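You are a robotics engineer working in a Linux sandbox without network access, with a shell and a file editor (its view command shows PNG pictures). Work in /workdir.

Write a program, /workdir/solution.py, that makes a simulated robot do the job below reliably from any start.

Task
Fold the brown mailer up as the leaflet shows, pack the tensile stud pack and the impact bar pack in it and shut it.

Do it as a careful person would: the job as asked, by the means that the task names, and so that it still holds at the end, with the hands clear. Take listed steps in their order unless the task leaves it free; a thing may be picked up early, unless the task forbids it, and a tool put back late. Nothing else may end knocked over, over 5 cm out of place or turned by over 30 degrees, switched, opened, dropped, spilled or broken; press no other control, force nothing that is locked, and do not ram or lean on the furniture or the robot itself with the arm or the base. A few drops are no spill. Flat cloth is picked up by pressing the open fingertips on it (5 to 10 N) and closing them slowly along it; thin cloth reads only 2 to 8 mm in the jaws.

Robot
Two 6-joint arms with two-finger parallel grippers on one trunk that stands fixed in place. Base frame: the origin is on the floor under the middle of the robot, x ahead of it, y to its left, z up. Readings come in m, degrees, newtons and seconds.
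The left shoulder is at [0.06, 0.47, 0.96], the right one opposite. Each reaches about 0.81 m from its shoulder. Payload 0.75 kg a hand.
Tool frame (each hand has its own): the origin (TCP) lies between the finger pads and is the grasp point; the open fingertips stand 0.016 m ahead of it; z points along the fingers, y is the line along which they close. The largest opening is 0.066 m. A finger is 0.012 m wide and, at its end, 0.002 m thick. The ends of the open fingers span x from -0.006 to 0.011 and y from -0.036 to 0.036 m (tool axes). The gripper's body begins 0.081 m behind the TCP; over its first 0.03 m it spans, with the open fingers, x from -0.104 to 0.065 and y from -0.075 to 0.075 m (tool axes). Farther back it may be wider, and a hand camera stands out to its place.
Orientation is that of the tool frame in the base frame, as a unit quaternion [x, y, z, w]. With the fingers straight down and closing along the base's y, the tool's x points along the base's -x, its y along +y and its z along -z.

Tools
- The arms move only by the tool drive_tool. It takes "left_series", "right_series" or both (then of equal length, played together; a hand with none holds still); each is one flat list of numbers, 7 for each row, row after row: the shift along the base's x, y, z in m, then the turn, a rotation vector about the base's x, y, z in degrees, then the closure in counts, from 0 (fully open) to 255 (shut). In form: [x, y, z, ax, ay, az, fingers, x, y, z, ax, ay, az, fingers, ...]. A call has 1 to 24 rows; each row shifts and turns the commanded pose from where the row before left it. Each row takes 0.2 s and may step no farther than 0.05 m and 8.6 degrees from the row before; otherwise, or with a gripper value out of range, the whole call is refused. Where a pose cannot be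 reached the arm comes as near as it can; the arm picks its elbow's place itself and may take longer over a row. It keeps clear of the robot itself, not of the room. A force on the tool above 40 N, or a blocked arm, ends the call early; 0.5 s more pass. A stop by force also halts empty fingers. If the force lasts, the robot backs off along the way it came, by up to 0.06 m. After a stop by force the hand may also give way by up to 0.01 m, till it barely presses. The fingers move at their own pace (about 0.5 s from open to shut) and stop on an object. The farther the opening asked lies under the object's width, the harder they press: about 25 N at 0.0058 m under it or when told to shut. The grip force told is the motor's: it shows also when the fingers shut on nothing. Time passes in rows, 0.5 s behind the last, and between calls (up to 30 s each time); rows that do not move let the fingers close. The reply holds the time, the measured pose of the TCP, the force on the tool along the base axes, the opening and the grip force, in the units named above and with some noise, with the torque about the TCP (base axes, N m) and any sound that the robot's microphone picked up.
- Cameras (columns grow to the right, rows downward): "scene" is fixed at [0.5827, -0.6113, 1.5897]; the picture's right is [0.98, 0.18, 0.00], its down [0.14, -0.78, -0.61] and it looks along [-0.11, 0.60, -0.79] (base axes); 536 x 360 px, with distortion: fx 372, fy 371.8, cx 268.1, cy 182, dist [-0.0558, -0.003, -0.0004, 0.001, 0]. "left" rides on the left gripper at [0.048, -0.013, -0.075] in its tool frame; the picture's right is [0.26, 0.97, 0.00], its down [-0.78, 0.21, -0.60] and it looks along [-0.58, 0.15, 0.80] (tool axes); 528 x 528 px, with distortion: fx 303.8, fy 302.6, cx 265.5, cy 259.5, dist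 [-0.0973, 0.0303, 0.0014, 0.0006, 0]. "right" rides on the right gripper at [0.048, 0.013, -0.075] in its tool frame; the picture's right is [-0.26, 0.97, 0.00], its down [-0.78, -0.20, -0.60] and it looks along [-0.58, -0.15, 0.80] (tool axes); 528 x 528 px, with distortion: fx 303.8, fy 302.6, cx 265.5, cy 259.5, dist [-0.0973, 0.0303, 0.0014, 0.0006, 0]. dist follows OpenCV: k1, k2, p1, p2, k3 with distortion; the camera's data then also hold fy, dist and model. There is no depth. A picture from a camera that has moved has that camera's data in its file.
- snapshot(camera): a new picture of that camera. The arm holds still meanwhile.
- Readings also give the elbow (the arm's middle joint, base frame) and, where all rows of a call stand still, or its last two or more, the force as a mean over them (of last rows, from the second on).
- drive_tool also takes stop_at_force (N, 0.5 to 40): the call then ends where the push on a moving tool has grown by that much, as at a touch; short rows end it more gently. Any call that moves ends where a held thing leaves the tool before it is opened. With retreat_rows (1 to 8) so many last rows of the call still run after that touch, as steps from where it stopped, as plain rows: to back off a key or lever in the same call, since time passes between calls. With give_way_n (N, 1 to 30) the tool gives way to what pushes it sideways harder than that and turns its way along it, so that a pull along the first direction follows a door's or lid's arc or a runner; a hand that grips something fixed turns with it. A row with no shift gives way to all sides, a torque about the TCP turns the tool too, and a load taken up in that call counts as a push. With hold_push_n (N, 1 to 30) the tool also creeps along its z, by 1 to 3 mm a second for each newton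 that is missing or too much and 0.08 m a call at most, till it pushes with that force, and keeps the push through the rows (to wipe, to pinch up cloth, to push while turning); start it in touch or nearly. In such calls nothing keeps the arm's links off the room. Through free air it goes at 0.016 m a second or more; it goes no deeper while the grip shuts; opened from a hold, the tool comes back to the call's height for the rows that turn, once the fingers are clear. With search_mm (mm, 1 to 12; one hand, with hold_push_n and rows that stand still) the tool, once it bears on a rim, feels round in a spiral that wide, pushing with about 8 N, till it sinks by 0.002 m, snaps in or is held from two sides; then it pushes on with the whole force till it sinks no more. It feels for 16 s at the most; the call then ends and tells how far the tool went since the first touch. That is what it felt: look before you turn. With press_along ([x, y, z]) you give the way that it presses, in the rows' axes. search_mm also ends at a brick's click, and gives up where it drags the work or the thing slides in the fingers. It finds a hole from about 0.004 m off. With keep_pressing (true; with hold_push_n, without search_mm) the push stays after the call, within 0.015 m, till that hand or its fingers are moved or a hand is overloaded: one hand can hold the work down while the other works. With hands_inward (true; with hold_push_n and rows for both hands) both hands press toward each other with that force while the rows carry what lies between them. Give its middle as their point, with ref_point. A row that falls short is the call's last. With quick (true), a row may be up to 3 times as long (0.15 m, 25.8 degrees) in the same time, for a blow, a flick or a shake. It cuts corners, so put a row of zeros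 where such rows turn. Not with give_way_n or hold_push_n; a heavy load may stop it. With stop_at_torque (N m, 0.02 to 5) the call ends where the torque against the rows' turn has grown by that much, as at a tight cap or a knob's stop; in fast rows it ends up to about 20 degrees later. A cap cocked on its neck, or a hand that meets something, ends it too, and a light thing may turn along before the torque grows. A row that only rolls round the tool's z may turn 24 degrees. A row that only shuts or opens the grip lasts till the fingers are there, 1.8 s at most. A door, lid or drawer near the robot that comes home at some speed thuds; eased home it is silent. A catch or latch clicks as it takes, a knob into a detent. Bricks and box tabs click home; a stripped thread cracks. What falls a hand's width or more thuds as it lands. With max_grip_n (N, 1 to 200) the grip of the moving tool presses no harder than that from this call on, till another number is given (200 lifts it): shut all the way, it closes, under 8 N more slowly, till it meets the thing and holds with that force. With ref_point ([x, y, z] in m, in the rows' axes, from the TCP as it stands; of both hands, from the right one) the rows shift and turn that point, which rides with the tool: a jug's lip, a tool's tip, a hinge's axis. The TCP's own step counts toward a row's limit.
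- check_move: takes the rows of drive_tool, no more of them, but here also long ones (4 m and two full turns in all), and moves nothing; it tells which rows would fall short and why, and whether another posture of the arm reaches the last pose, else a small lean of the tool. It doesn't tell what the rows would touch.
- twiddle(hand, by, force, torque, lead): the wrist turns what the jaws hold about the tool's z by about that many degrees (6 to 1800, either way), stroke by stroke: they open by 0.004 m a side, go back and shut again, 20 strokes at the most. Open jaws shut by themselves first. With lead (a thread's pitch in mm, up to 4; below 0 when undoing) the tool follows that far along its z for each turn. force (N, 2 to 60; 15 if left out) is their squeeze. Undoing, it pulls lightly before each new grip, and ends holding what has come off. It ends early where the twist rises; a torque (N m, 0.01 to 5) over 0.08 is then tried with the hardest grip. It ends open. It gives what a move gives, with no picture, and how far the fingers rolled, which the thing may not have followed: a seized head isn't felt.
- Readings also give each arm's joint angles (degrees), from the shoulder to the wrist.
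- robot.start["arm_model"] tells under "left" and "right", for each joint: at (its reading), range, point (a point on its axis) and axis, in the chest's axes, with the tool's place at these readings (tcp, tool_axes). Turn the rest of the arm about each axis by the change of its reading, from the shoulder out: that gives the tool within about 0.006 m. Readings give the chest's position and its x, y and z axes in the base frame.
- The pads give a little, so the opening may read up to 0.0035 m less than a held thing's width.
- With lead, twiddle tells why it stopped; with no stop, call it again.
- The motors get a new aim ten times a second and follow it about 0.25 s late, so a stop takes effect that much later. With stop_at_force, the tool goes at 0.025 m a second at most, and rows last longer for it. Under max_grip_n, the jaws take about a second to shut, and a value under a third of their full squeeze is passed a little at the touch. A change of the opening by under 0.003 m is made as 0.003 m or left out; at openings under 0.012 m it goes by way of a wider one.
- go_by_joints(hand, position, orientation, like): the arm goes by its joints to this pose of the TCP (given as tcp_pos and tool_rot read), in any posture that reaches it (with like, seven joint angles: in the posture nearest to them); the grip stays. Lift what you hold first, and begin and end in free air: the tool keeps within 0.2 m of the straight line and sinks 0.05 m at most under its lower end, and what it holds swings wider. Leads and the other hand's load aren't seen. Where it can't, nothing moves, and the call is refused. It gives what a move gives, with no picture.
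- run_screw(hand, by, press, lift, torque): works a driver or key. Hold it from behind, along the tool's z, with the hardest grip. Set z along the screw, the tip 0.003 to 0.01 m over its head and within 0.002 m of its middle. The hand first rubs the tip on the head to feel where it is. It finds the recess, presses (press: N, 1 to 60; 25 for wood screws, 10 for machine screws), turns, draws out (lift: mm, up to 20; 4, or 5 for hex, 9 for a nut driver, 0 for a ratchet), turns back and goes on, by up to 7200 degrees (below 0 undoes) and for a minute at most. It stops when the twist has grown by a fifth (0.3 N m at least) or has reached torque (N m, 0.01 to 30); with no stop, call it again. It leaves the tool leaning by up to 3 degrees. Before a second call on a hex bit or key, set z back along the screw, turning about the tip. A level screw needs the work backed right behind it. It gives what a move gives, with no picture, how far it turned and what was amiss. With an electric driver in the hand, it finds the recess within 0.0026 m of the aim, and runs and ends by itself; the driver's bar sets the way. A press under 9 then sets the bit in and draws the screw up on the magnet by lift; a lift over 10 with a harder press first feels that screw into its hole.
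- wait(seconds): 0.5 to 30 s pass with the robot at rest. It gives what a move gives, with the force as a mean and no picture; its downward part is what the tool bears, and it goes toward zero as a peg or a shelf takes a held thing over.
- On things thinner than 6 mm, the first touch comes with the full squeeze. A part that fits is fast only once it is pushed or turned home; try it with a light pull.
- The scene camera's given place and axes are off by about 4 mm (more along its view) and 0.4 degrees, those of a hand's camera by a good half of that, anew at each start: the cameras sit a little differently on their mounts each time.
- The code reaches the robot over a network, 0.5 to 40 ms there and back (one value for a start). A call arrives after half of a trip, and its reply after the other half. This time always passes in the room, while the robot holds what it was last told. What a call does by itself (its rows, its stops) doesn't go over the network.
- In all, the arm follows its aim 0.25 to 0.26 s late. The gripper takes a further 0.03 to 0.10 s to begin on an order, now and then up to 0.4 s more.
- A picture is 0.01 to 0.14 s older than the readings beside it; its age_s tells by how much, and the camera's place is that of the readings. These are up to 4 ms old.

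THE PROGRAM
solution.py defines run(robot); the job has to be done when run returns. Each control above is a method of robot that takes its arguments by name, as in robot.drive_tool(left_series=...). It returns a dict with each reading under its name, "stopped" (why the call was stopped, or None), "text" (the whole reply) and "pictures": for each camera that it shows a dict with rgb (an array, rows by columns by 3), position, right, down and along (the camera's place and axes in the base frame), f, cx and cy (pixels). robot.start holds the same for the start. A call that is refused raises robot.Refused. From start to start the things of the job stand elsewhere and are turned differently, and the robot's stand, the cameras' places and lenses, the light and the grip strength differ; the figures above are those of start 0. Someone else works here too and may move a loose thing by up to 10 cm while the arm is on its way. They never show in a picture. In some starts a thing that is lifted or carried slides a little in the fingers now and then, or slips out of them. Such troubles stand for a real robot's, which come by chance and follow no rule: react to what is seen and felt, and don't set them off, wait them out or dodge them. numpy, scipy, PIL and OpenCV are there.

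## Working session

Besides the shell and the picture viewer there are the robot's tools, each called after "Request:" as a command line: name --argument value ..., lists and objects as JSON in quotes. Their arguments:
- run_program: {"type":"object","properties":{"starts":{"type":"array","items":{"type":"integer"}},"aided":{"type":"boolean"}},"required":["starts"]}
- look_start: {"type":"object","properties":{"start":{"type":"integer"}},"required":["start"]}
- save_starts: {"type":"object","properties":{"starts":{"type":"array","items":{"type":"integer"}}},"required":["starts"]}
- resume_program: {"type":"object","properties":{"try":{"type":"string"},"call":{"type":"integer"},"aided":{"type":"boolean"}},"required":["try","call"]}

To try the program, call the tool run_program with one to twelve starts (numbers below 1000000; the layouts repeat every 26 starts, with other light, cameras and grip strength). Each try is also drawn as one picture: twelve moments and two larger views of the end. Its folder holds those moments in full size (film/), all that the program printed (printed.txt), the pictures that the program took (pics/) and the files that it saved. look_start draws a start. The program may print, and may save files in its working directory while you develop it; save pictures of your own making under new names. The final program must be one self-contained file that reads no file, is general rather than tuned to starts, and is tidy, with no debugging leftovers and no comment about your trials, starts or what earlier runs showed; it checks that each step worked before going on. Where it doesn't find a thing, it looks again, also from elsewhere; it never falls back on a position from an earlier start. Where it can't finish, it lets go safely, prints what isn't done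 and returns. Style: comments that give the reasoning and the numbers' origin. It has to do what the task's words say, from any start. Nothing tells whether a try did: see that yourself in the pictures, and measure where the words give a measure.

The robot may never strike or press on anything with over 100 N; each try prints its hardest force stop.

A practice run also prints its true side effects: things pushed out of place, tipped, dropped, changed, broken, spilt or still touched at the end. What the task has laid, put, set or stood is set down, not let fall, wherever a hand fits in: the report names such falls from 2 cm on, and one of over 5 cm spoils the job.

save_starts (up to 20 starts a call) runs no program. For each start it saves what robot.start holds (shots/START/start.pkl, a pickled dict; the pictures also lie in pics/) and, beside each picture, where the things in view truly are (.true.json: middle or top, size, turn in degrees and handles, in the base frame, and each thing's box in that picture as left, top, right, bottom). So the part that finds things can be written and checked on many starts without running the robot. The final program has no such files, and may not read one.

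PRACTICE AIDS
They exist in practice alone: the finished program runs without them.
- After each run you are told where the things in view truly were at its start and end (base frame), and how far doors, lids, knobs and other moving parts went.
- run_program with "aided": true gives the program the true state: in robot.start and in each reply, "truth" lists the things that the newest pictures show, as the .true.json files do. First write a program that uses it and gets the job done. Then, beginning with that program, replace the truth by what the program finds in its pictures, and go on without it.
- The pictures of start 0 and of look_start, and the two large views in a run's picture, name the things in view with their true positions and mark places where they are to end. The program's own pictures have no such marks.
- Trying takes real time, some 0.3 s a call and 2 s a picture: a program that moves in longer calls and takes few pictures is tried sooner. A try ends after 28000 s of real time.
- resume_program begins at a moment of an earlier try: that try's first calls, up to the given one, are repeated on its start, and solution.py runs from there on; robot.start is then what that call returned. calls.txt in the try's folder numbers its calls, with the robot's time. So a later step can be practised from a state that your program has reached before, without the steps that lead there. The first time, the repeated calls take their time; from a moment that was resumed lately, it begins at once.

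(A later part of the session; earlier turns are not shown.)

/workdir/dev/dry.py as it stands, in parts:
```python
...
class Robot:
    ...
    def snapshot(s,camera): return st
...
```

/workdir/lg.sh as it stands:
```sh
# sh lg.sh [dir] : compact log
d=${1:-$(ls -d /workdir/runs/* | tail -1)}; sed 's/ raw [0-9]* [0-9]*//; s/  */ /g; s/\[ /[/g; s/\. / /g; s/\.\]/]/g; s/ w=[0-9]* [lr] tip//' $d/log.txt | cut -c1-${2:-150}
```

```bash
cd /workdir; for s in 0 25; do echo "#### $s"; sh lg.sh runs/086_start$s 170 | sed -n '/===== front 0/,/===== earsR/p' | head -70; done
```

```text
#### 0
===== front 0
front pry 16 80 [38 35 5] mat y -272.0
156 glance 0.91 405 447 [-0.1 0.9] -0.1
159 hold [38.8 35.1 4.4] err [0.8 0.1 -0.1] P [-4.1 -0.7 -12.9] box [-1 0 -0] -56.0 0
164 landed [81.3 -129.4 -5.2] err [1.3 0 -2.8] P [0.8 -1.4 0.8] box [-1 0 -0] -56.0 0 front=0.2 fearR=0.0
165 push [85.1 -119.4 -6.7] err [5.1 -0.5 -1.5] P [-1.1 8.9 -2 ] box [-1 0 -0] -56.0 0 front=-0.0 fearR=0.0
166 eased [85.1 -119.2 -6 ] err [0 0.2 -0 ] P [0.8 8.7 3 ] box [-1 0 -0] -56.0 0 front=0.7 fearR=0.0
167 pry [87.2 -109.9 27.7] err [2.1 -12.5 -11.4] P [1.5 7.4 6.8] box [-0 1 -0] -56.0 0 front=32.2 fearR=0.0
173 look 0.95 378 err [0.4 0.7] 0.5 {'front': (11, 0)}
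front sweep 21 55 [13 28 3]
181 glance 0.93 351 378 [0.2 0.7] -0.1
185 hold [13.4 26.8 3.9] err [0.4 -1.2 0.6] P [2.3 0.4 -21.9] box [0 0 -0] -56.0 0
188 up [53.2 -98.8 26 ] err [-1.8 -27.6 -21 ] P [-1.8 12.8 3.1] box [-2 8 -0] -54.0 0 front=32.5 fearR=0.0
 ODD 189 ['stopped in row 3 (right hand): the force on the tool passed its limit at 40 N (the readings are from after the stop); the commanded pose is now the measured on
STOP 189 stopped in row 3 (right hand): the force on the tool passed its limit at 40 N (the readings are from after the stop); the commanded pose is now the measured one
FAILED line 1067, in <lambda> line 582, in raise_front line 503, in follow line 496, in go line 214, in go line 196, in drive
 off aim left 12.4 1.3
 off aim right 17.0 1.8
 off aim left 7.4 1.4
 off aim right 16.5 2.0
200 look 0.54 398 err [-0.1 -4.8] -1.4 {'front': (14, -8), 'back': (78, 4), 'lid': (-18, 3)}
MARK front call 200 t 374
===== front 1
front sweep 16 55 [13 28 3]
205 glance 0.91 403 442 [0.8 0.1] 0.2
209 hold [14.6 28.2 3.7] err [1.6 0.2 0.8] P [-2.1 -0.3 -17.6] box [1 0 -0] -50.0 0
 off aim right 16.1 1.7
 off aim right 17.7 1.6
 off aim right 16.2 1.6
 off aim right 16.6 1.7
 off aim right 14.7 1.4
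215 up [53.1 -59.6 63.7] err [-1.9 11.6 16.7] P [1.5 -1.3 -2.8] box [1 0 -0] -50.0 0 front=14.4 fearR=0.0
217 over 132.7 f 8 [47.1 -25.7 37.9] err [0.1 3.5 8 ] P [2 -2.2 -0.8] box [1 0 -0] -50.0 0 front=14.4 fearR=0.0
218 over 137.9 f 8 [50.3 -23.6 33.5] err [3.3 4.5 4.8] P [1.4 -1.7 -2.1] box [1 0 -0] -50.0 0 front=14.4 fearR=0.0
219 over 141.8 f 10 [49.7 -22.6 29.8] err [2.7 3 4.3] P [1.4 -1.4 -2.9] box [1 0 -0] -50.0 0 front=14.4 fearR=0.0
220 over 144.0 f 10 [50.1 -23.2 27.1] err [3.1 1.9 2.3] P [1.7 -1.7 -3 ] box [1 0 -0] -50.0 0 front=14.4 fearR=0.0
222 held 140.5 [53.5 -15.4 37.1] err [3.4 7.8 10 ] P [0.9 -1.1 -3.7] box [1 0 -0] -50.0 0 front=14.4 fearR=0.0
 off aim right 15.2 1.5
 off aim right 17.7 1.5
232 look 0.93 726 err [-0.1 -0.2] 0.4 {'front': (14, 2), 'fearL': (-1, 0), 'fearR': (0, -2)}
MARK front call 232 t 449
===== front 2
front sweep 16 55 [13 28 3]
240 glance 0.95 399 420 [0.3 0.5] -0.1
244 hold [14.6 26.8 4 ] err [1.6 -1.2 1.1] P [-1.1 0.3 -22.2] box [0 0 -0] -50.0 0
 off aim right 16.6 1.7
 off aim right 16.5 1.8
 off aim right 14.2 1.3
 off aim right 14.4 1.5
 off aim right 14.9 1.7
250 up [52.3 -60.2 63.6] err [-2.7 11 16.7] P [0.6 1.3 -3.5] box [0 0 -0] -50.0 0 front=14.4 fearR=0.0
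252 over 133.7 f 8 [47.6 -25.4 36.9] err [0.6 3.9 7 ] P [1.2 -0.9 -2.4] box [0 0 -0] -50.0 0 front=14.4 fearR=0.0
253 over 138.7 f 8 [50 -22.7 33.2] err [3 4.9 5.2] P [2 -3.2 -1.4] box [0 0 -0] -50.0 0 front=14.4 fearR=0.0
254 over 143.7 f 9 [50.8 -21.8 28.5] err [3.8 3.5 3.5] P [1.3 -1.5 -0.6] box [0 0 -0] -50.0 0 front=14.4 fearR=0.0
256 held 142.7 [53.8 -16.9 33.1] err [3 4.9 4.6] P [1 -0.6 -1 ] box [0 0 -0] -50.0 0 front=14.4 fearR=0.0
 off aim right 16.5 1.7
 off aim left 6.2 2.0
 off aim right 17.3 1.5
266 look 0.92 730 err [-0.3 -0.8] 0.3 {'front': (14, 2), 'fearL': (-1, -1), 'fearR': (0, -2)}
MARK front call 266 t 526
===== front 3
front sweep 16 55 [13 28 3]
272 glance 0.95 396 418 [0.7 0.8] -0.1
276 hold [13.5 28.1 3.7] err [0.5 0.1 0.8] P [-0.4 -0.1 -20.7] box [0 1 -0] -50.0 0
 off aim right 15.9 1.6
 off aim right 15.5 1.6
 off aim right 17.0 2.1
 off aim right 15.4 1.5
 off aim right 15.6 1.5
282 up [52.8 -61.3 64.4] err [-2.2 9.9 17.4] P [0.6 1.2 -3.2] box [0 1 -0] -50.0 0 front=14.4 fearR=0.0
#### 25
===== front 0
front pry 12 80 [55 0 3] mat y -258.0
156 glance 0.92 460 502 [-0 0.2] -0.1
159 hold [56.5 -1.2 2.4] err [1.5 -1.2 -0.9] P [-1 -0.4 -11.5] box [-0 -0 -0] -43.0 0
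164 landed [81.3 -130.9 -7.1] err [1.3 -1.5 -4.7] P [0.4 -1.5 0.7] box [-0 -0 -0] -43.0 0 front=0.3 fearR=0.0
165 push [80.7 -119.7 -7.7] err [0.7 -0.8 -0.6] P [0.3 7.8 -0.7] box [-0 -0 -0] -43.0 0 front=-0.0 fearR=0.0
166 eased [80.5 -119.8 -7.7] err [-0.2 -0.1 -0.8] P [0.8 6.2 4.3] box [-0 -0 -0] -43.0 0 front=0.1 fearR=0.0
167 pry [80.5 -98.8 37.3] err [0 -0.9 -0.8] P [0.1 7 -1.5] box [-0 -0 -0] -43.0 0 front=51.5 fearR=0.0
173 look 0.94 456 err [0.8 0.7] -0.4 {'front': (22, 0)}
front sweep 27 32 [-28 28 3]
179 glance 0.90 446 496 [-1.8 0.6] -0.1
183 hold [-27.8 27.3 3 ] err [0.2 -0.7 -0.3] P [2 -0.3 -16.7] box [-3 0 -0] -43.0 0
188 up [30.8 -72.5 45.9] err [-1.2 -1.3 -1 ] P [0.3 1.8 0.9] box [-2 1 -0] -43.0 0 front=77.9 fearR=0.0
190 over 134.4 f 8 [26.6 -42.3 19.2] err [2.6 -13.1 -10.8] P [-1.5 9.2 -2.2] box [-3 18 -0] -36.0 0 front=85.0 fearR=0.0
191 over 143.4 f 8 [26.4 -40.7 15 ] err [2.4 -13.4 -12.6] P [-1.8 10.9 -4.9] box [-4 19 -0] -35.0 0 front=85.0 fearR=0.0
193 held 159.2 [32.2 -43.8 6.5] err [5.8 -3.1 -8.6] P [-0 -0.2 -0.6] box [-4 18 -0] -36.0 0 front=84.1 fearR=0.0
202 look 0.91 774 err [0.5 -0 ] 0.3 {'front': (48, 0), 'tuck': (0, 3), 'fearL': (0, 1), 'fearR': (0, -1)}
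MARK front call 202 t 408
===== front 1
position front [(355, 105, -38)]
move left 6 {'mount': 12} [355 105] -38
210 glance 0.87 408 467 [-0.2 0.7] -0.1
214 pinched [-60.8 112.6 154.7] err [-0.8 -0.8 0.6] P [0.8 0 -2.1] box [-1 -1 1] -36.0 0
215 moved [-62.1 114.3 154.1] err [-2.1 0.8 -0 ] P [3 -1.1 -4.5] box [-2 2 1] -38.0 0
223 look 0.86 711 err [0.5 -0.1] 0.3 {}
moved [-1.35 2.21] 0.32321773198062825
front sweep 47 55 [-25 28 4]
229 glance 0.88 438 495 [0.3 0.3] -0.0
233 hold [-23.3 27.3 3.6] err [1.7 -0.7 0 ] P [-1.5 -0.4 -14.8] box [-0 0 -0] -38.0 0
238 up [53.6 -70.9 47.3] err [-1.4 0.3 0.4] P [-0.4 2.1 -0.9] box [-0 0 -0] -38.0 0 front=80.4 fearR=0.0
240 over 135.8 f 8 [59.5 -39.8 20.6] err [12.5 -10.6 -9.3] P [-2.2 3.9 -2.6] box [2 17 -0] -28.0 0 front=83.5 fearR=0.0
241 over 148.8 f 8 [59.6 -37 14.4] err [12.6 -10.4 -12.4] P [-2.4 6.2 -4.5] box [1 19 -0] -27.0 0 front=83.3 fearR=0.0
243 held 167.1 [62.2 -43.9 3.8] err [2.6 -6.9 -10.6] P [-0 1.1 -0 ] box [2 18 -0] -27.0 0 front=67.4 fearR=0.0
252 look 0.91 682 err [0.1 0.2] 0.7 {'front': (48, 0), 'fearL': (0, 1), 'fearR': (0, 0)}
MARK front call 252 t 513
===== front 2
position front [(355, 105, -38)]
move left 9 {} [355 105] -38
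260 glance 0.89 412 464 [-0.3 -0.1] -0.4
262 pinched [-61.2 121 148.2] err [-1.2 -1.1 -2 ] P [-1.3 0.9 2.2] box [-0 -0 1] -26.0 0
263 moved [-63.3 121.4 148.2] err [-3.3 -0.7 -2.1] P [1 -0.1 -0.5] box [-1 0 -0] -38.0 0
271 look 0.88 722 err [0.7 -0.1] 0.4 {}
moved [-0.71 0.09] 0.4100527247342785
front sweep 39 78 [-2 28 3]
277 glance 0.90 451 502 [-0 0.1] -0.0
281 hold [-1.6 27 3.1] err [0.4 -1 -0.2] P [-1.6 -0.1 -13.2] box [-1 0 -0] -38.0 0
285 up [75.8 -69 46.5] err [-2.2 2.2 -0.5] P [-0.2 -0.3 -0.1] box [-1 0 -0] -38.0 0 front=82.9 fearR=0.0
287 over 136.0 f 8 [77.5 -38 22.2] err [7.5 -8.8 -7.7] P [-1.5 6.8 -3.9] box [0 14 -0] -28.0 0 front=88.3 fearR=0.0
288 over 144.0 f 8 [77.4 -35.8 18.2] err [7.4 -9.3 -8.5] P [-1.4 7.1 -4.9] box [-1 15 -0] -28.0 0 front=88.3 fearR=0.0
290 held 151.6 [78.9 -39.5 11.5] err [1.5 -3.7 -6.7] P [0.2 -0.4 -0.1] box [-0 14 -0] -28.0 0 front=87.6 fearR=0.0
299 look 0.91 741 err [0.9 0.4] 0.2 {'front': (51, 0), 'fearL': (0, 0), 'fearR': (0, 0)}
MARK front call 299 t 623
===== front 3
position front [(355, 105, -38)]
move left 9 {} [355 105] -38
306 glance 0.89 407 457 [-0.1 0.4] -0.2
308 pinched [-60.8 124 147.3] err [-0.8 0.2 -2.4] P [-3 0.1 1.4] box [-1 -0 -0] -28.0 0
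309 moved [-61.8 122.9 147.5] err [-1.8 -0.8 -2.2] P [-0.1 0.1 0.1] box [-1 1 1] -38.0 0
317 look 0.89 703 err [0.2 -0.4] 0.4 {'tuck': (0, 2)}
moved [-0.42 0.37] 0.401232940313984
front sweep 39 32 [-48 28 3]
324 glance 0.89 431 482 [0.5 -0.2] -0.0
327 hold [-48.5 28.2 2.7] err [-0.5 0.2 -0.2] P [-0.4 -0 -20.5] box [-0 0 -0] -38.0 0
331 up [30.6 -69.5 48.1] err [-1.4 1.7 1.2] P [-0.3 2.3 -0.8] box [-0 0 -0] -38.0 0 front=82.5 fearR=0.0
333 over 137.4 f 8 [23.5 -29.1 29.1] err [-0.5 0.1 -0.9] P [0.1 3.3 -4.4] box [-1 1 -0] -37.0 0 front=136.7 fearR=-4.2
334 over 141.5 f 9 [23.6 -26.8 26.9] err [-0.4 -0.9 1.1] P [0.1 3.6 -5.5] box [-1 1 -0] -37.0 0 front=140.8 fearR=-12.1
335 over 143.1 f 10 [23.6 -26.1 25.9] err [-0.4 -0.9 1.1] P [0.4 2.6 -5.7] box [-1 1 -0] -37.0 0 front=142.2 fearR=-15.4
337 held 140.4 [23.4 -27.2 27.7] err [-0.1 -1.1 1.8] P [0.7 0.4 -3.1] box [-1 1 -0] -37.0 0 front=140.0 fearR=-12.5
346 look 0.92 737 err [0.7 -0 ] 0.1 {'front': (83, 0), 'fearL': (-4, 1), 'fearR': (-4, 0)}
DONE front {'fearL': -4, 'front': 83, 'bearL': -19, 'fearR': -4, 'back': 80, 'bearR': -19, 'lid': -21}
```

```bash
cd /workdir; ls runs/086_start0/ runs/086_start0/pics | tr '\n' ' ' | cut -c1-1800; sed -n '165,168p;186,190p' runs/086_start0/calls.txt | cut -c1-300
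```

```text
runs/086_start0/: cal.pkl calls.txt film film.png log.txt look_119.pkl look_148.pkl look_173.pkl look_200.pkl look_232.pkl look_266.pkl look_299.pkl look_77.pkl look_97.pkl pics printed.txt solution.py state_148.pkl state_200.pkl state_232.pkl state_266.pkl state_77.pkl  runs/086_start0/pics: 000_left.json 000_left.png 000_right.json 000_right.png 000_scene.json 000_scene.png 004_scene.json 004_scene.png 008_left.json 008_left.png 012_left.json 012_left.png 017_left.json 017_left.png 021_left.json 021_left.png 031_left.json 031_left.png 035_left.json 035_left.png 039_left.json 039_left.png 044_left.json 044_left.png 048_left.json 048_left.png 053_right.json 053_right.png 057_right.json 057_right.png 062_right.json 062_right.png 066_right.json 066_right.png 071_right.json 071_right.png 075_right.json 075_right.png 080_right.json 080_right.png 083_right.json 083_right.png 087_right.json 087_right.png 092_scene.json 092_scene.png 097_left.json 097_left.png 098_right.json 098_right.png 099_scene.json 099_scene.png 101_right.json 101_right.png 102_scene.json 102_scene.png 119_left.json 119_left.png 120_right.json 120_right.png 121_scene.json 121_scene.png 125_left.json 125_left.png 126_scene.json 126_scene.png 144_left.json 144_left.png 145_scene.json 145_scene.png 175_left.json 175_left.png 176_right.json 176_right.png 177_scene.json 177_scene.png 184_right.json 184_right.png 185_scene.json 185_scene.png 202_right.json 202_right.png 203_scene.json 203_scene.png 211_right.json 211_right.png 212_scene.json 212_scene.png 230_left.json 230_left.png 231_right.json 231_right.png 232_scene.json 232_scene.png 236_right.json 236_right.png 237_scene.json 237_scene.png 263_left.json 263_left.png 264_right.json 264_right.png 265_scene.json 265_scene.png 272_right.json 272_right.png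 273
165 306.9 s drive_tool
166 308.7 s drive_tool
167 311.4 s drive_tool
168 312.7 s drive_tool
186 350.1 s drive_tool
187 351.6 s drive_tool
188 354.4 s drive_tool
189 355.5 s drive_tool
190 356.2 s drive_tool
```

```bash
cd /workdir; cat > solution.py <<'E'
def run(robot):
    for c in('scene','left','right'): robot.snapshot(camera=c)
    print(robot.start['text'])
E
```

```text
(no output)
```

Request:
resume_program --try "086_start0" --call 188 --aided true

```text
start 0: the program ran to its end; ended at 354 s after 3 calls; force stops 0; side effects: sp mailer is still touched; sp mailer front is still touched; sp mailer left front ear is still touched; picture: runs/087_start0/film.png
truly, at the start (base frame, m): brown mailer middle [0.348, 0.115, 0.741], turned -66.0 degrees; tensile stud pack middle [0.628, -0.234, 0.756], turned 173.0 degrees; brown mailer inside top [0.351, 0.117, 0.743], turned -66.0 degrees; impact bar pack middle [0.639, -0.139, 0.756], turned 173.0 degrees; brown mailer front wall middle [0.265, 0.079, 0.741], turned to 0.0 degrees (shut 90.0, open 0.0); brown mailer left outer wall middle [0.296, 0.232, 0.741], turned to 0.0 degrees (shut 90.0, open 0.0); brown mailer back wall middle [0.431, 0.152, 0.741], turned to -0.0 degrees (shut 90.0, open 0.0); brown mailer left front ear middle [0.216, 0.191, 0.741], turned to -0.0 degrees (shut 90.0, open 0.0); brown mailer left wall top middle [0.283, 0.262, 0.741], turned to 0.0 degrees (shut 90.0, open 0.0); brown mailer left back ear middle [0.38, 0.263, 0.741], turned to 0.0 degrees (shut 90.0, open 0.0); brown mailer right outer wall middle [0.399, -0.002, 0.741], turned to 0.0 degrees (shut 90.0, open 0.0); brown mailer left inner wall middle [0.27, 0.292, 0.741], turned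 to 0.0 degrees (shut 90.0, open 0.0); brown mailer right front ear middle [0.315, -0.033, 0.741], turned to -0.0 degrees (shut 90.0, open 0.0); brown mailer right back ear middle [0.479, 0.04, 0.741], turned to 0.0 degrees (shut 90.0, open 0.0); brown mailer lid middle [0.513, 0.188, 0.741], turned to -0.0 degrees (shut 90.0, open 0.0); brown mailer right wall top middle [0.413, -0.032, 0.741], turned to 0.0 degrees (shut 90.0, open 0.0)
truly, at the end (base frame, m): brown mailer middle [0.307, 0.084, 0.741], turned -54.0 degrees; tensile stud pack middle [0.628, -0.234, 0.756], turned 173.0 degrees; brown mailer inside top [0.31, 0.086, 0.743], turned -54.0 degrees; impact bar pack middle [0.639, -0.139, 0.756], turned 173.0 degrees; brown mailer back wall middle [0.36, 0.123, 0.771], turned to 80.4 degrees (shut 90.0, open 0.0); brown mailer front wall middle [0.238, 0.033, 0.757], turned to 32.5 degrees (shut 90.0, open 0.0); brown mailer right front ear middle [0.311, -0.065, 0.757], turned to 0.0 degrees (shut 90.0, open 0.0); brown mailer right outer wall middle [0.383, -0.019, 0.742], turned to 0.0 degrees (shut 90.0, open 0.0); brown mailer lid middle [0.386, 0.142, 0.853], turned to -17.1 degrees (shut 90.0, open 0.0); brown mailer right back ear middle [0.437, 0.028, 0.768], turned to -10.9 degrees (shut 90.0, open 0.0); brown mailer left outer wall middle [0.231, 0.187, 0.742], turned to 0.1 degrees (shut 90.0, open 0.0); brown mailer right wall top middle [0.402, -0.046, 0.742], turned to 0.1 degrees (shut 90.0, open 0.0); brown mailer right lid wing middle [0.451, 0.055, 0.854], turned to -1.2 degrees (shut 90.0, open 0.0); brown mailer left front ear middle [0.166, 0.132, 0.757], turned to -0.4 degrees (shut 90.0, open 0.0); brown mailer left lid wing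 middle [0.322, 0.23, 0.855], turned to 1.3 degrees (shut 90.0, open 0.0); brown mailer right inner wall middle [0.421, -0.072, 0.742], turned to -0.0 degrees (shut 90.0, open 0.0)
truly, parts that move: brown mailer front wall turns from 90 (shut) to 0 (open) degrees: 0 at the start, 0 to 32.5 on the way, 32.5 at the end; brown mailer left outer wall turns from 90 (shut) to 0 (open) degrees: 0 at the start, 0 to 0.1 on the way, 0.1 at the end; brown mailer back wall turns from 90 (shut) to 0 (open) degrees: -0 at the start, -0 to 145 on the way, 80.4 at the end; brown mailer left front ear turns from 90 (shut) to 0 (open) degrees: -0 at the start, -0.4 to -0 on the way, -0.4 at the end; brown mailer left wall top turns from 90 (shut) to 0 (open) degrees: 0 at the start, 0 to 0.1 on the way, 0.1 at the end; brown mailer left back ear turns from 90 (shut) to 0 (open) degrees: 0 at the start, -24.4 to 0 on the way, -10.9 at the end; brown mailer right outer wall turns from 90 (shut) to 0 (open) degrees: 0 at the start, 0 to 0 on the way, 0 at the end; brown mailer left inner wall turns from 90 (shut) to 0 (open) degrees: 0 at the start, 0 to 0 on the way, -0 at the end
time: 354.4
left_tcp_pos: [0.3167, 0.0809, 0.7575]
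left_tool_rot: [0.804, -0.544, 0.229, -0.066]
left_contact_force: [1.7, 8.2, 22.2]
left_ft_torque: [0.19, -0.17, 0.05]
left_grip_width: 0.0
left_grip_force: 19.5
left_joint angles: [65.0, 34.2, 0.0, 108.8, -50.6, 26.0, -139.1]
left_elbow: [0.152, 0.2719, 1.174]
right_tcp_pos: [0.263, -0.016, 0.7842]
right_tool_rot: [0.379, 0.87, 0.241, -0.202]
right_contact_force: [-22.8, -30.3, 1.6]
right_ft_torque: [-0.16, -0.2, -0.01]
right_grip_width: 0.048
right_grip_force: 10.7
right_joint angles: [55.1, 34.7, 0.0, 104.9, 63.3, 31.5, 49.0]
right_elbow: [0.186, -0.2899, 1.173]
left joints allow a turn about the tool's z of: [30.0, -10.0]
right joints allow a turn about the tool's z of: [120.0, -220.0]
chest position: [-0.0002, -0.0001, 0.9599]
chest axes: [[1.0, 0.0, 0.0004], [0.0, 1.0, 0.0003], [-0.0004, -0.0003, 1.0]]
```

```bash
cd /workdir; ls runs/087_start0/pics; cat crop.sh; python3 -c "
import cv2,glob,numpy as np
F=sorted(glob.glob('runs/087_start0/pics/*.png'))[-3:]
I=[cv2.imread(f) for f in F]; I=[cv2.resize(i,(int(i.shape[1]*528/i.shape[0]),528)) for i in I]
cv2.imwrite('view/m.png',np.hstack(I))"
```

```text
225_scene.json
225_scene.png
226_left.json
226_left.png
227_right.json
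227_right.png
# sh crop.sh x0 y0 x1 y1 scale cols files...  -> view/m.png
python3 - "$@" <<'P'
import sys,cv2
sys.path.insert(0,'/workdir'); from mont import mont
x0,y0,x1,y1=map(int,sys.argv[1:5]); sc=float(sys.argv[5]); ims=[]
for f in sys.argv[7:]:
    i=cv2.resize(cv2.imread(f)[y0:y1,x0:x1],None,fx=sc,fy=sc,interpolation=cv2.INTER_CUBIC); cv2.putText(i,f.split('/')[-1],(3,14),0,0.45,(0,255,255),1); ims.append(i)
cv2.imwrite('/workdir/view/m.png',mont(ims,int(sys.argv[6])))
P
```

View /workdir/view/m.png

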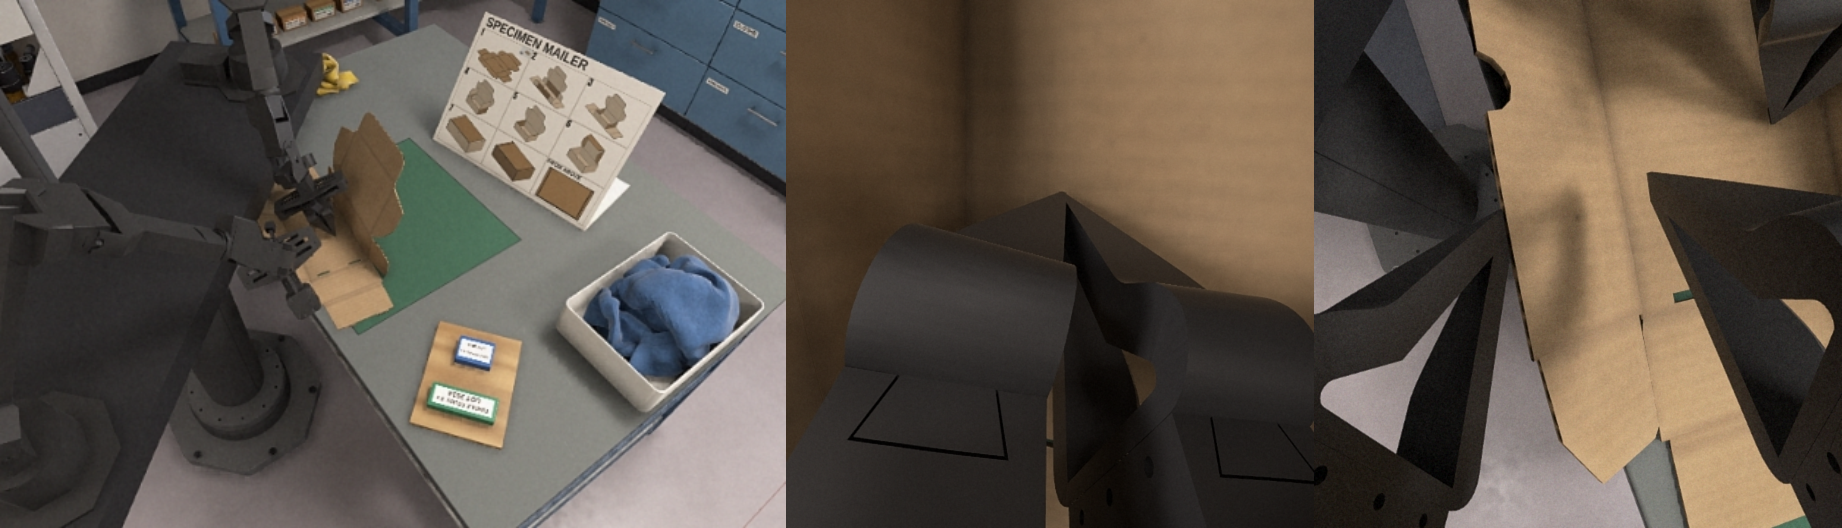

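```bash
cd /workdir; echo "### 12"; sh lg.sh runs/086_start12 190 | sed -n '/===== back 0/,/===== back 2/p' | head -50;  echo "### 7"; sh lg.sh runs/086_start7 170 | sed -n '/===== front 0/,/===== front 1/p' | head -20; echo "### 10"; sh lg.sh runs/086_start10 190 | sed -n '/===== earsR 0/,/===== sideR 2/p' | grep -v 'ear[LR][012] ' | head -120
```

```text
### 12
===== back 0
plan pry left 0 {}
plan back left 13 {'body': 11}
plan hold right 7 {}
85 glance 0.93 445 478 [-0.1 0 ] 0.0
88 hold [9.4 -48.2 2.2] err [-0.6 -0.2 -0.8] P [0.6 -0.3 -15 ] box [0 -0 -0] -38.0 0
94 landed [-114.3 233.4 -1.3] err [0.8 0.1 1.1] P [-0.5 0.1 -5.4] box [0 -0 1] -38.0 0 back=-0.0 lid=0.0 bearL=-0.0
95 push [-111.3 225.6 -1.1] err [0.2 2.2 0.2] P [4.2 -7.2 -6.6] box [0 -0 1] -38.0 0 back=-0.0 lid=-0.0 bearL=-0.0
96 eased [-110.2 226 -1.1] err [1.1 0.4 -0.8] P [2.3 -6.2 1 ] box [0 -0 1] -38.0 0 back=0.0 lid=-0.0 bearL=0.0
97 pry [-108.1 178.5 98.1] err [2.1 -12 -0.7] P [-0.7 0.7 2.3] box [1 0 1] -38.0 0 back=0.3 lid=6.7 bearL=0.0
104 look 0.94 445 err [-0.6 -0.4] -0.4 {'back': (0, 0), 'lid': (7, -1)}
plan back left 11 {'body': 11}
109 lift [-113.6 186.1 84.4] err [-2.3 2.7 -0.9] P [5.4 -4.4 -8.5] box [1 0 1] -38.0 0 back=14.4 lid=32.3 bearL=0.0
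110 up [-110.9 66.8 144.5] err [0.5 -3.3 1 ] P [-1.3 0.5 -0.1] box [1 0 1] -38.0 0 back=2.4 lid=32.3? bearL=-0.0
112 over 114.1 f 5 [-36.9 39 48.6] err [-1.9 -11.1 0.9] P [-0.6 0.7 1.1] box [1 0 1] -38.0 0 back=2.5 lid=28.6 bearL=-0.0
113 over 131.8 f 6 [-39.5 26.8 37.9] err [-4.5 -6.7 -2.4] P [0.7 -0.2 -2.1] box [1 0 1] -38.0 0 back=2.5 lid=28.6 bearL=-0.0
114 over 143.7 f 6 [-38.3 21.5 28.7] err [-3.3 -3.3 -3.8] P [0.3 -0.2 -2 ] box [1 0 1] -38.0 0 back=2.5 lid=28.6 bearL=-0.0
116 held 151.5 [-45.2 18.2 22.8] err [-6.9 -3.3 -5.9] P [0.5 0.8 1 ] box [1 1 1] -38.0 0 back=2.5 lid=28.6 bearL=-0.0
125 look 0.67 458 err [-1 -1] -0.7 {'back': (2, 33), 'lid': (29, -50), 'bearL': (0, -6), 'wingL': (1, -3), 'bearR': (0, -15)}
MARK back call 125 t 259
===== back 1
plan pry left 0 {}
plan back left 13 {'body': 11}
plan hold right 7 {}
129 glance 0.91 457 502 [-0.1 0.2] -0.2
132 hold [9.7 -47.5 3.4] err [-0.3 0.5 -0.2] P [0.1 1.2 -16.1] box [1 1 -0] -38.0 0
plan back left 10 {'body': 11}
136 lift [-111.1 149 106.3] err [0.2 -1 -0.3] P [0.2 -0.6 1.9] box [1 1 1] -39.0 1 back=14.3 lid=57.2 bearL=-0.0
137 up [-110.3 34.7 135.5] err [1.1 -3.7 0.3] P [-1.2 1.8 2.4] box [1 1 -0] -39.0 0 back=1.9 lid=57.2? bearL=-0.0
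139 over 114.3 f 5 [-37.9 39.4 47.4] err [-2.9 -10.7 -0.3] P [-0.5 0.2 0 ] box [1 1 -0] -38.0 0 back=1.9 lid=30.2 bearL=-0.0
140 over 132.0 f 6 [-39.7 27.2 37.2] err [-4.7 -6.2 -2.9] P [-0.1 0 -0.9] box [1 1 -0] -38.0 0 back=1.9 lid=30.2 bearL=-0.0
141 over 144.7 f 6 [-39.1 22.3 27.1] err [-4.1 -2.4 -5.3] P [-0.8 0.3 1.3] box [1 1 -0] -38.0 0 back=1.9 lid=30.2 bearL=-0.0
143 held 154.3 [-46.5 19.4 19.6] err [-7.4 -2.9 -7.5] P [-1.1 1.3 2.4] box [0 2 -0] -38.0 0 back=1.9 lid=30.1 bearL=-0.0
152 look 0.67 455 err [-0.4 -1 ] -0.8 {'back': (2, 35), 'lid': (30, -53), 'bearL': (0, -5), 'wingL': (1, -2), 'bearR': (0, -9)}
MARK back call 152 t 323
===== back 2
### 7
===== front 0
position front [(285, 115, -38)]
move left 29 {'mount': 6, 'body': 13} [285 115] -38
202 glance 0.91 374 411 [0.2 0.1] -0.0
207 pinched [-60.9 114.2 152.8] err [-0.9 -0.1 -0.9] P [0 0.4 1.6] box [0 -0 -0] -29.0 0
208 moved [-61.9 115 152.5] err [-1.9 0.7 -1.1] P [-1.1 0 2.9] box [1 2 -0] -37.0 0
216 look 0.89 616 err [-0.4 -0.2] -0.1 {}
moved [0.6 1.84] 0.884893419955877
front pry 16 80 [38 0 4] mat y -229.0
224 glance 0.92 399 435 [0.2 0.5] -0.0
227 hold [38.1 -0.1 2.8] err [0.1 -0.1 -1 ] P [-3.7 0.7 -11.6] box [0 0 -0] -37.0 0
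230 landed [81.4 -132.6 -6.9] err [1.4 -3.2 -4.5] P [0.3 -0.8 -0 ] box [0 0 -0] -37.0 0 front=0.1 fearR=0.3
 ODD 231 ['stopped in row 5 (right hand): the force on the tool passed its limit at 40 N (the readings are from after the stop); the commanded pose is now the measured on
STOP 231 stopped in row 5 (right hand): the force on the tool passed its limit at 40 N (the readings are from after the stop); the commanded pose is now the measured one
FAILED line 1067, in <lambda> line 580, in raise_front line 552, in until line 579, in pry line 529, in pry line 497, in to line 496, in go line 214, in go line 196, in d
 off aim left 12.1 1.7
 off aim right 10.3 1.3
 off aim left 7.8 1.5
 off aim right 6.7 1.5
242 look 0.90 648 err [0.4 -0.2] -0.2 {'front': (0, 0)}
### 10
===== earsR 0
position sides [(365, 35, -86)]
move left 1 {} [365 35] -86
369 glance 0.89 310 347 [-0.3 -0 ] -0.1
372 pinched [-25.4 -64.8 37.9] err [2.6 -0.5 0.5] P [-0.3 -0 -0.9] box [-2 -1 -0] -41.0 0
373 moved [-30.4 -64.4 38.4] err [-2.4 -0.1 1 ] P [-0 -0.2 -0.4] box [-7 0 1] -86.0 0
381 look 0.92 816 err [1.4 -0.2] 0.3 {}
moved [-5.62 0.24] 0.26808168079166234
plan bearR right 13 {'things': 14, 'finger': 5}
plan fearR right 7 {'finger': 4}
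plan hold left 0 {}
387 glance 0.93 524 564 [-1 0.7] -0.0
390 hold [-28.5 0.8 2.7] err [1.5 0.8 0.5] P [-2.3 -1.6 -8.4] box [-1 0 -0] -86.0 0
plan bearR right 13 {'things': 14, 'finger': 5}
406 look 0.86 363 err [-2.1 1.7] -0.0 {'back': (84, -1), 'bearR': (31, 4)}
plan fearR right 18 {'finger': 3, 'touch': 7}
 off aim right 4.4 2.6
 off aim right 11.4 3.1
425 look 0.91 684 err [0.2 0.2] -0.4 {'front': (86, 0), 'fearR': (1, 0)}
MARK earsR call 425 t 796
===== earsR 1
plan bearR right 12 {'body': 9}
plan fearR right 5 {'finger': 5}
plan hold left 1 {}
430 glance 0.92 355 385 [0 0] 0.0
433 hold [-28 0.3 3 ] err [2 0.3 0.8] P [-0.3 0 -12.1] box [-0 -0 -0] -87.0 0
plan bearR right 12 {'body': 9}
 off aim right 8.0 1.9
 off aim right 6.5 2.1
449 look 0.91 434 err [-0.5 0.1] -0.3 {'back': (71, -1), 'bearR': (89, -3)}
plan fearR right 4 {}
 off aim right 7.2 2.0
468 look 0.92 814 err [0.3 0.8] -0.4 {'front': (77, 0), 'fearR': (90, 1)}
DONE earsR {'front': 77, 'fearR': 90, 'bearL': -10, 'back': 71, 'fearL': -9, 'lid': -19, 'bearR': 89}
MARK earsL call 468 t 896
===== earsL 0
plan bearL left 24 {'finger': 3, 'body': 2}
plan fearL left 26 {'finger': 0, 'touch': 6}
plan hold right 7 {'body': 12}
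474 glance 0.94 491 521 [0.6 0.2] 0.1
480 hold [30.7 -1.2 2.3] err [0.7 -1.2 -0.6] P [1.5 -0.8 -9.9] box [-0 -1 -0] -87.0 0
plan bearL left 23 {'finger': 3, 'body': 1, 'touch': 7}
494 look 0.96 466 err [0.5 0.5] -0.4 {'back': (68, -1), 'bearL': (92, -2)}
plan fearL left 21 {'finger': 1, 'touch': 6}
 off aim right 7.4 1.9
512 look 0.90 613 err [0.5 -0.2] 0.2 {'front': (76, 0), 'fearL': (94, 0)}
DONE earsL {'front': 76, 'fearR': 90, 'bearL': 92, 'back': 68, 'fearL': 94, 'lid': -19, 'bearR': 89}
MARK sideR call 512 t 1002
===== sideR 0
plan pry right 0 {}
plan lift right 1 {}
plan hold left 1 {}
516 glance 0.94 369 393 [-0.2 0.2] 0.1
519 hold [0.8 0.4 3 ] err [0.8 0.4 0.9] P [-1.2 -0.8 -17.3] box [-0 0 -0] -88.0 0
 off aim right 4.1 2.8
 off aim right 6.2 2.2
 off aim right 6.1 1.8
 off aim right 6.9 1.9
527 landed [230.6 0.7 -2.1] err [-0.1 0.7 0.3] P [0.1 -0.1 -3.8] box [-0 0 -0] -88.0 0 outerR=0.0 topR=1.2 innerR=0.8 front=75.9 back=67.8
528 push [221.4 2.6 -2 ] err [1.2 2.6 0.1] P [-9.5 -0.8 -1.5] box [-0 0 -0] -88.0 0 outerR=-0.0 topR=1.1 innerR=0.8 front=75.9 back=67.8
529 eased [219.6 4.8 -1.8] err [-1.7 2.2 -0.6] P [-6.4 -2.9 6.5] box [-2 0 -0] -87.0 0 outerR=0.1 topR=0.9 innerR=0.7 front=75.9 back=67.8
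530 pry [189.2 2.7 46.4] err [-6.6 -2.1 -1.6] P [1.7 -4.1 6.8] box [-2 0 -0] -87.0 0 outerR=13.9 topR=18.6 innerR=23.5 front=75.9 back=67.8
 off aim right 6.7 1.3
536 look 0.92 395 err [0.5 0.4] -0.2 {'topR': (5, -3), 'innerR': (8, 5)}
plan lift right 1 {}
 off aim right 6.9 1.6
 off aim right 7.3 1.5
542 lift [79.9 -2.7 101.3] err [-1.9 -2.7 5.5] P [-6.5 4.6 -7.1] box [-2 -0 -0] -87.0 0 outerR=88.3 topR=13.1 innerR=15.6 front=75.9 back=67.8
548 look 0.91 374 err [1 0.6] 0.1 {'outerR': (41, 0), 'innerR': (10, 28)}
plan brace left 0 {}
556 braced [216.5 -79.1 164.6] err [-2 -2.6 1.7] P [7.8 -4.2 3.9] box [-1 -2 -0] -87.0 0 outerR=41.2? topR=6.8 innerR=9.6 front=92.2 back=85.4
plan roll right 4 {}
561 top [70.4 -1.2 69.8] err [-2.9 -1.2 2.1] P [-0.3 0.6 -3.7] box [-1 -1 -0] -87.0 0 outerR=90.4 topR=51.6 innerR=22.9 front=92.2 back=85.4
562 down [63.5 1.9 13.7] err [-2.5 1.9 3.7] P [-0.3 0.3 -5.7] box [-1 -1 -0] -87.0 0 outerR=89.5 topR=71.7 innerR=79.7 front=91.5 back=85.0
565 half [91.8 1 13.6] err [-0.2 1 2.6] P [0.9 -0.7 -1.9] box [0 0 -0] -87.0 0 outerR=89.0 topR=73.9 innerR=95.4 front=86.2 back=84.2
566 shut [95 0 13.7] err [0 0 2.7] P [-1.2 1.2 -5.1] box [0 0 1] -87.0 0 outerR=90.0 topR=70.0 innerR=110.0 front=86.2 back=83.9
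568 out [95.9 0.3 85.4] err [0.7 0.1 1.4] P [-0.7 0.7 -3.5] box [7 -9 24] -86.0 15 outerR=77.4 topR=47.9 innerR=70.5 front=86.2 back=83.7?
572 press [92.8 0.2 62.5] err [-1.2 0.2 2 ] P [0.9 -0.6 -11.7] box [-5 -7 -0] -86.0 0 outerR=50.2 topR=47.3 innerR=69.1 front=86.2? back=79.1
579 look 0.89 540 err [1.3 0.7] -0.0 {'outerR': (51, -2), 'topR': (41, 28), 'innerR': (58, -28)}
MARK sideR call 579 t 1123
===== sideR 1
plan brace left 6 {'body': 14}
585 braced [172.8 -23.2 245.3] err [3.6 -3.9 -0.2] P [-0 -0.5 0.3] box [-0 0 -0] -86.0 0 outerR=50.7? topR=41.3? innerR=57.9? front=92.2 back=87.8
plan roll right 21 {'body': 8}
590 top [61 5.3 75.7] err [-14.4 5.3 22.7] P [3 1.7 -12.7] box [-0 0 -0] -86.0 0 outerR=61.1 topR=50.4 innerR=68.1 front=92.2 back=87.8?
 ODD 591 ['stopped in row 11 (right hand): the force on the tool passed its limit at 40 N (the readings are from after the stop); the commanded pose is now the measured one']
STOP 591 stopped in row 11 (right hand): the force on the tool passed its limit at 40 N (the readings are from after the stop); the commanded pose is now the measured one
FAILED line 1068, in <lambda> line 606, in roll_side line 503, in follow line 496, in go line 214, in go line 196, in drive
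 off aim right 28.7 3.4
 off aim right 23.9 1.8
601 look 0.91 606 err [0.9 0.3] 0.2 {'lid': (-19, 2), 'outerR': (56, -1), 'topR': (44, 5), 'innerR': (63, -5)}
MARK sideR call 601 t 1155
===== sideR 2
```

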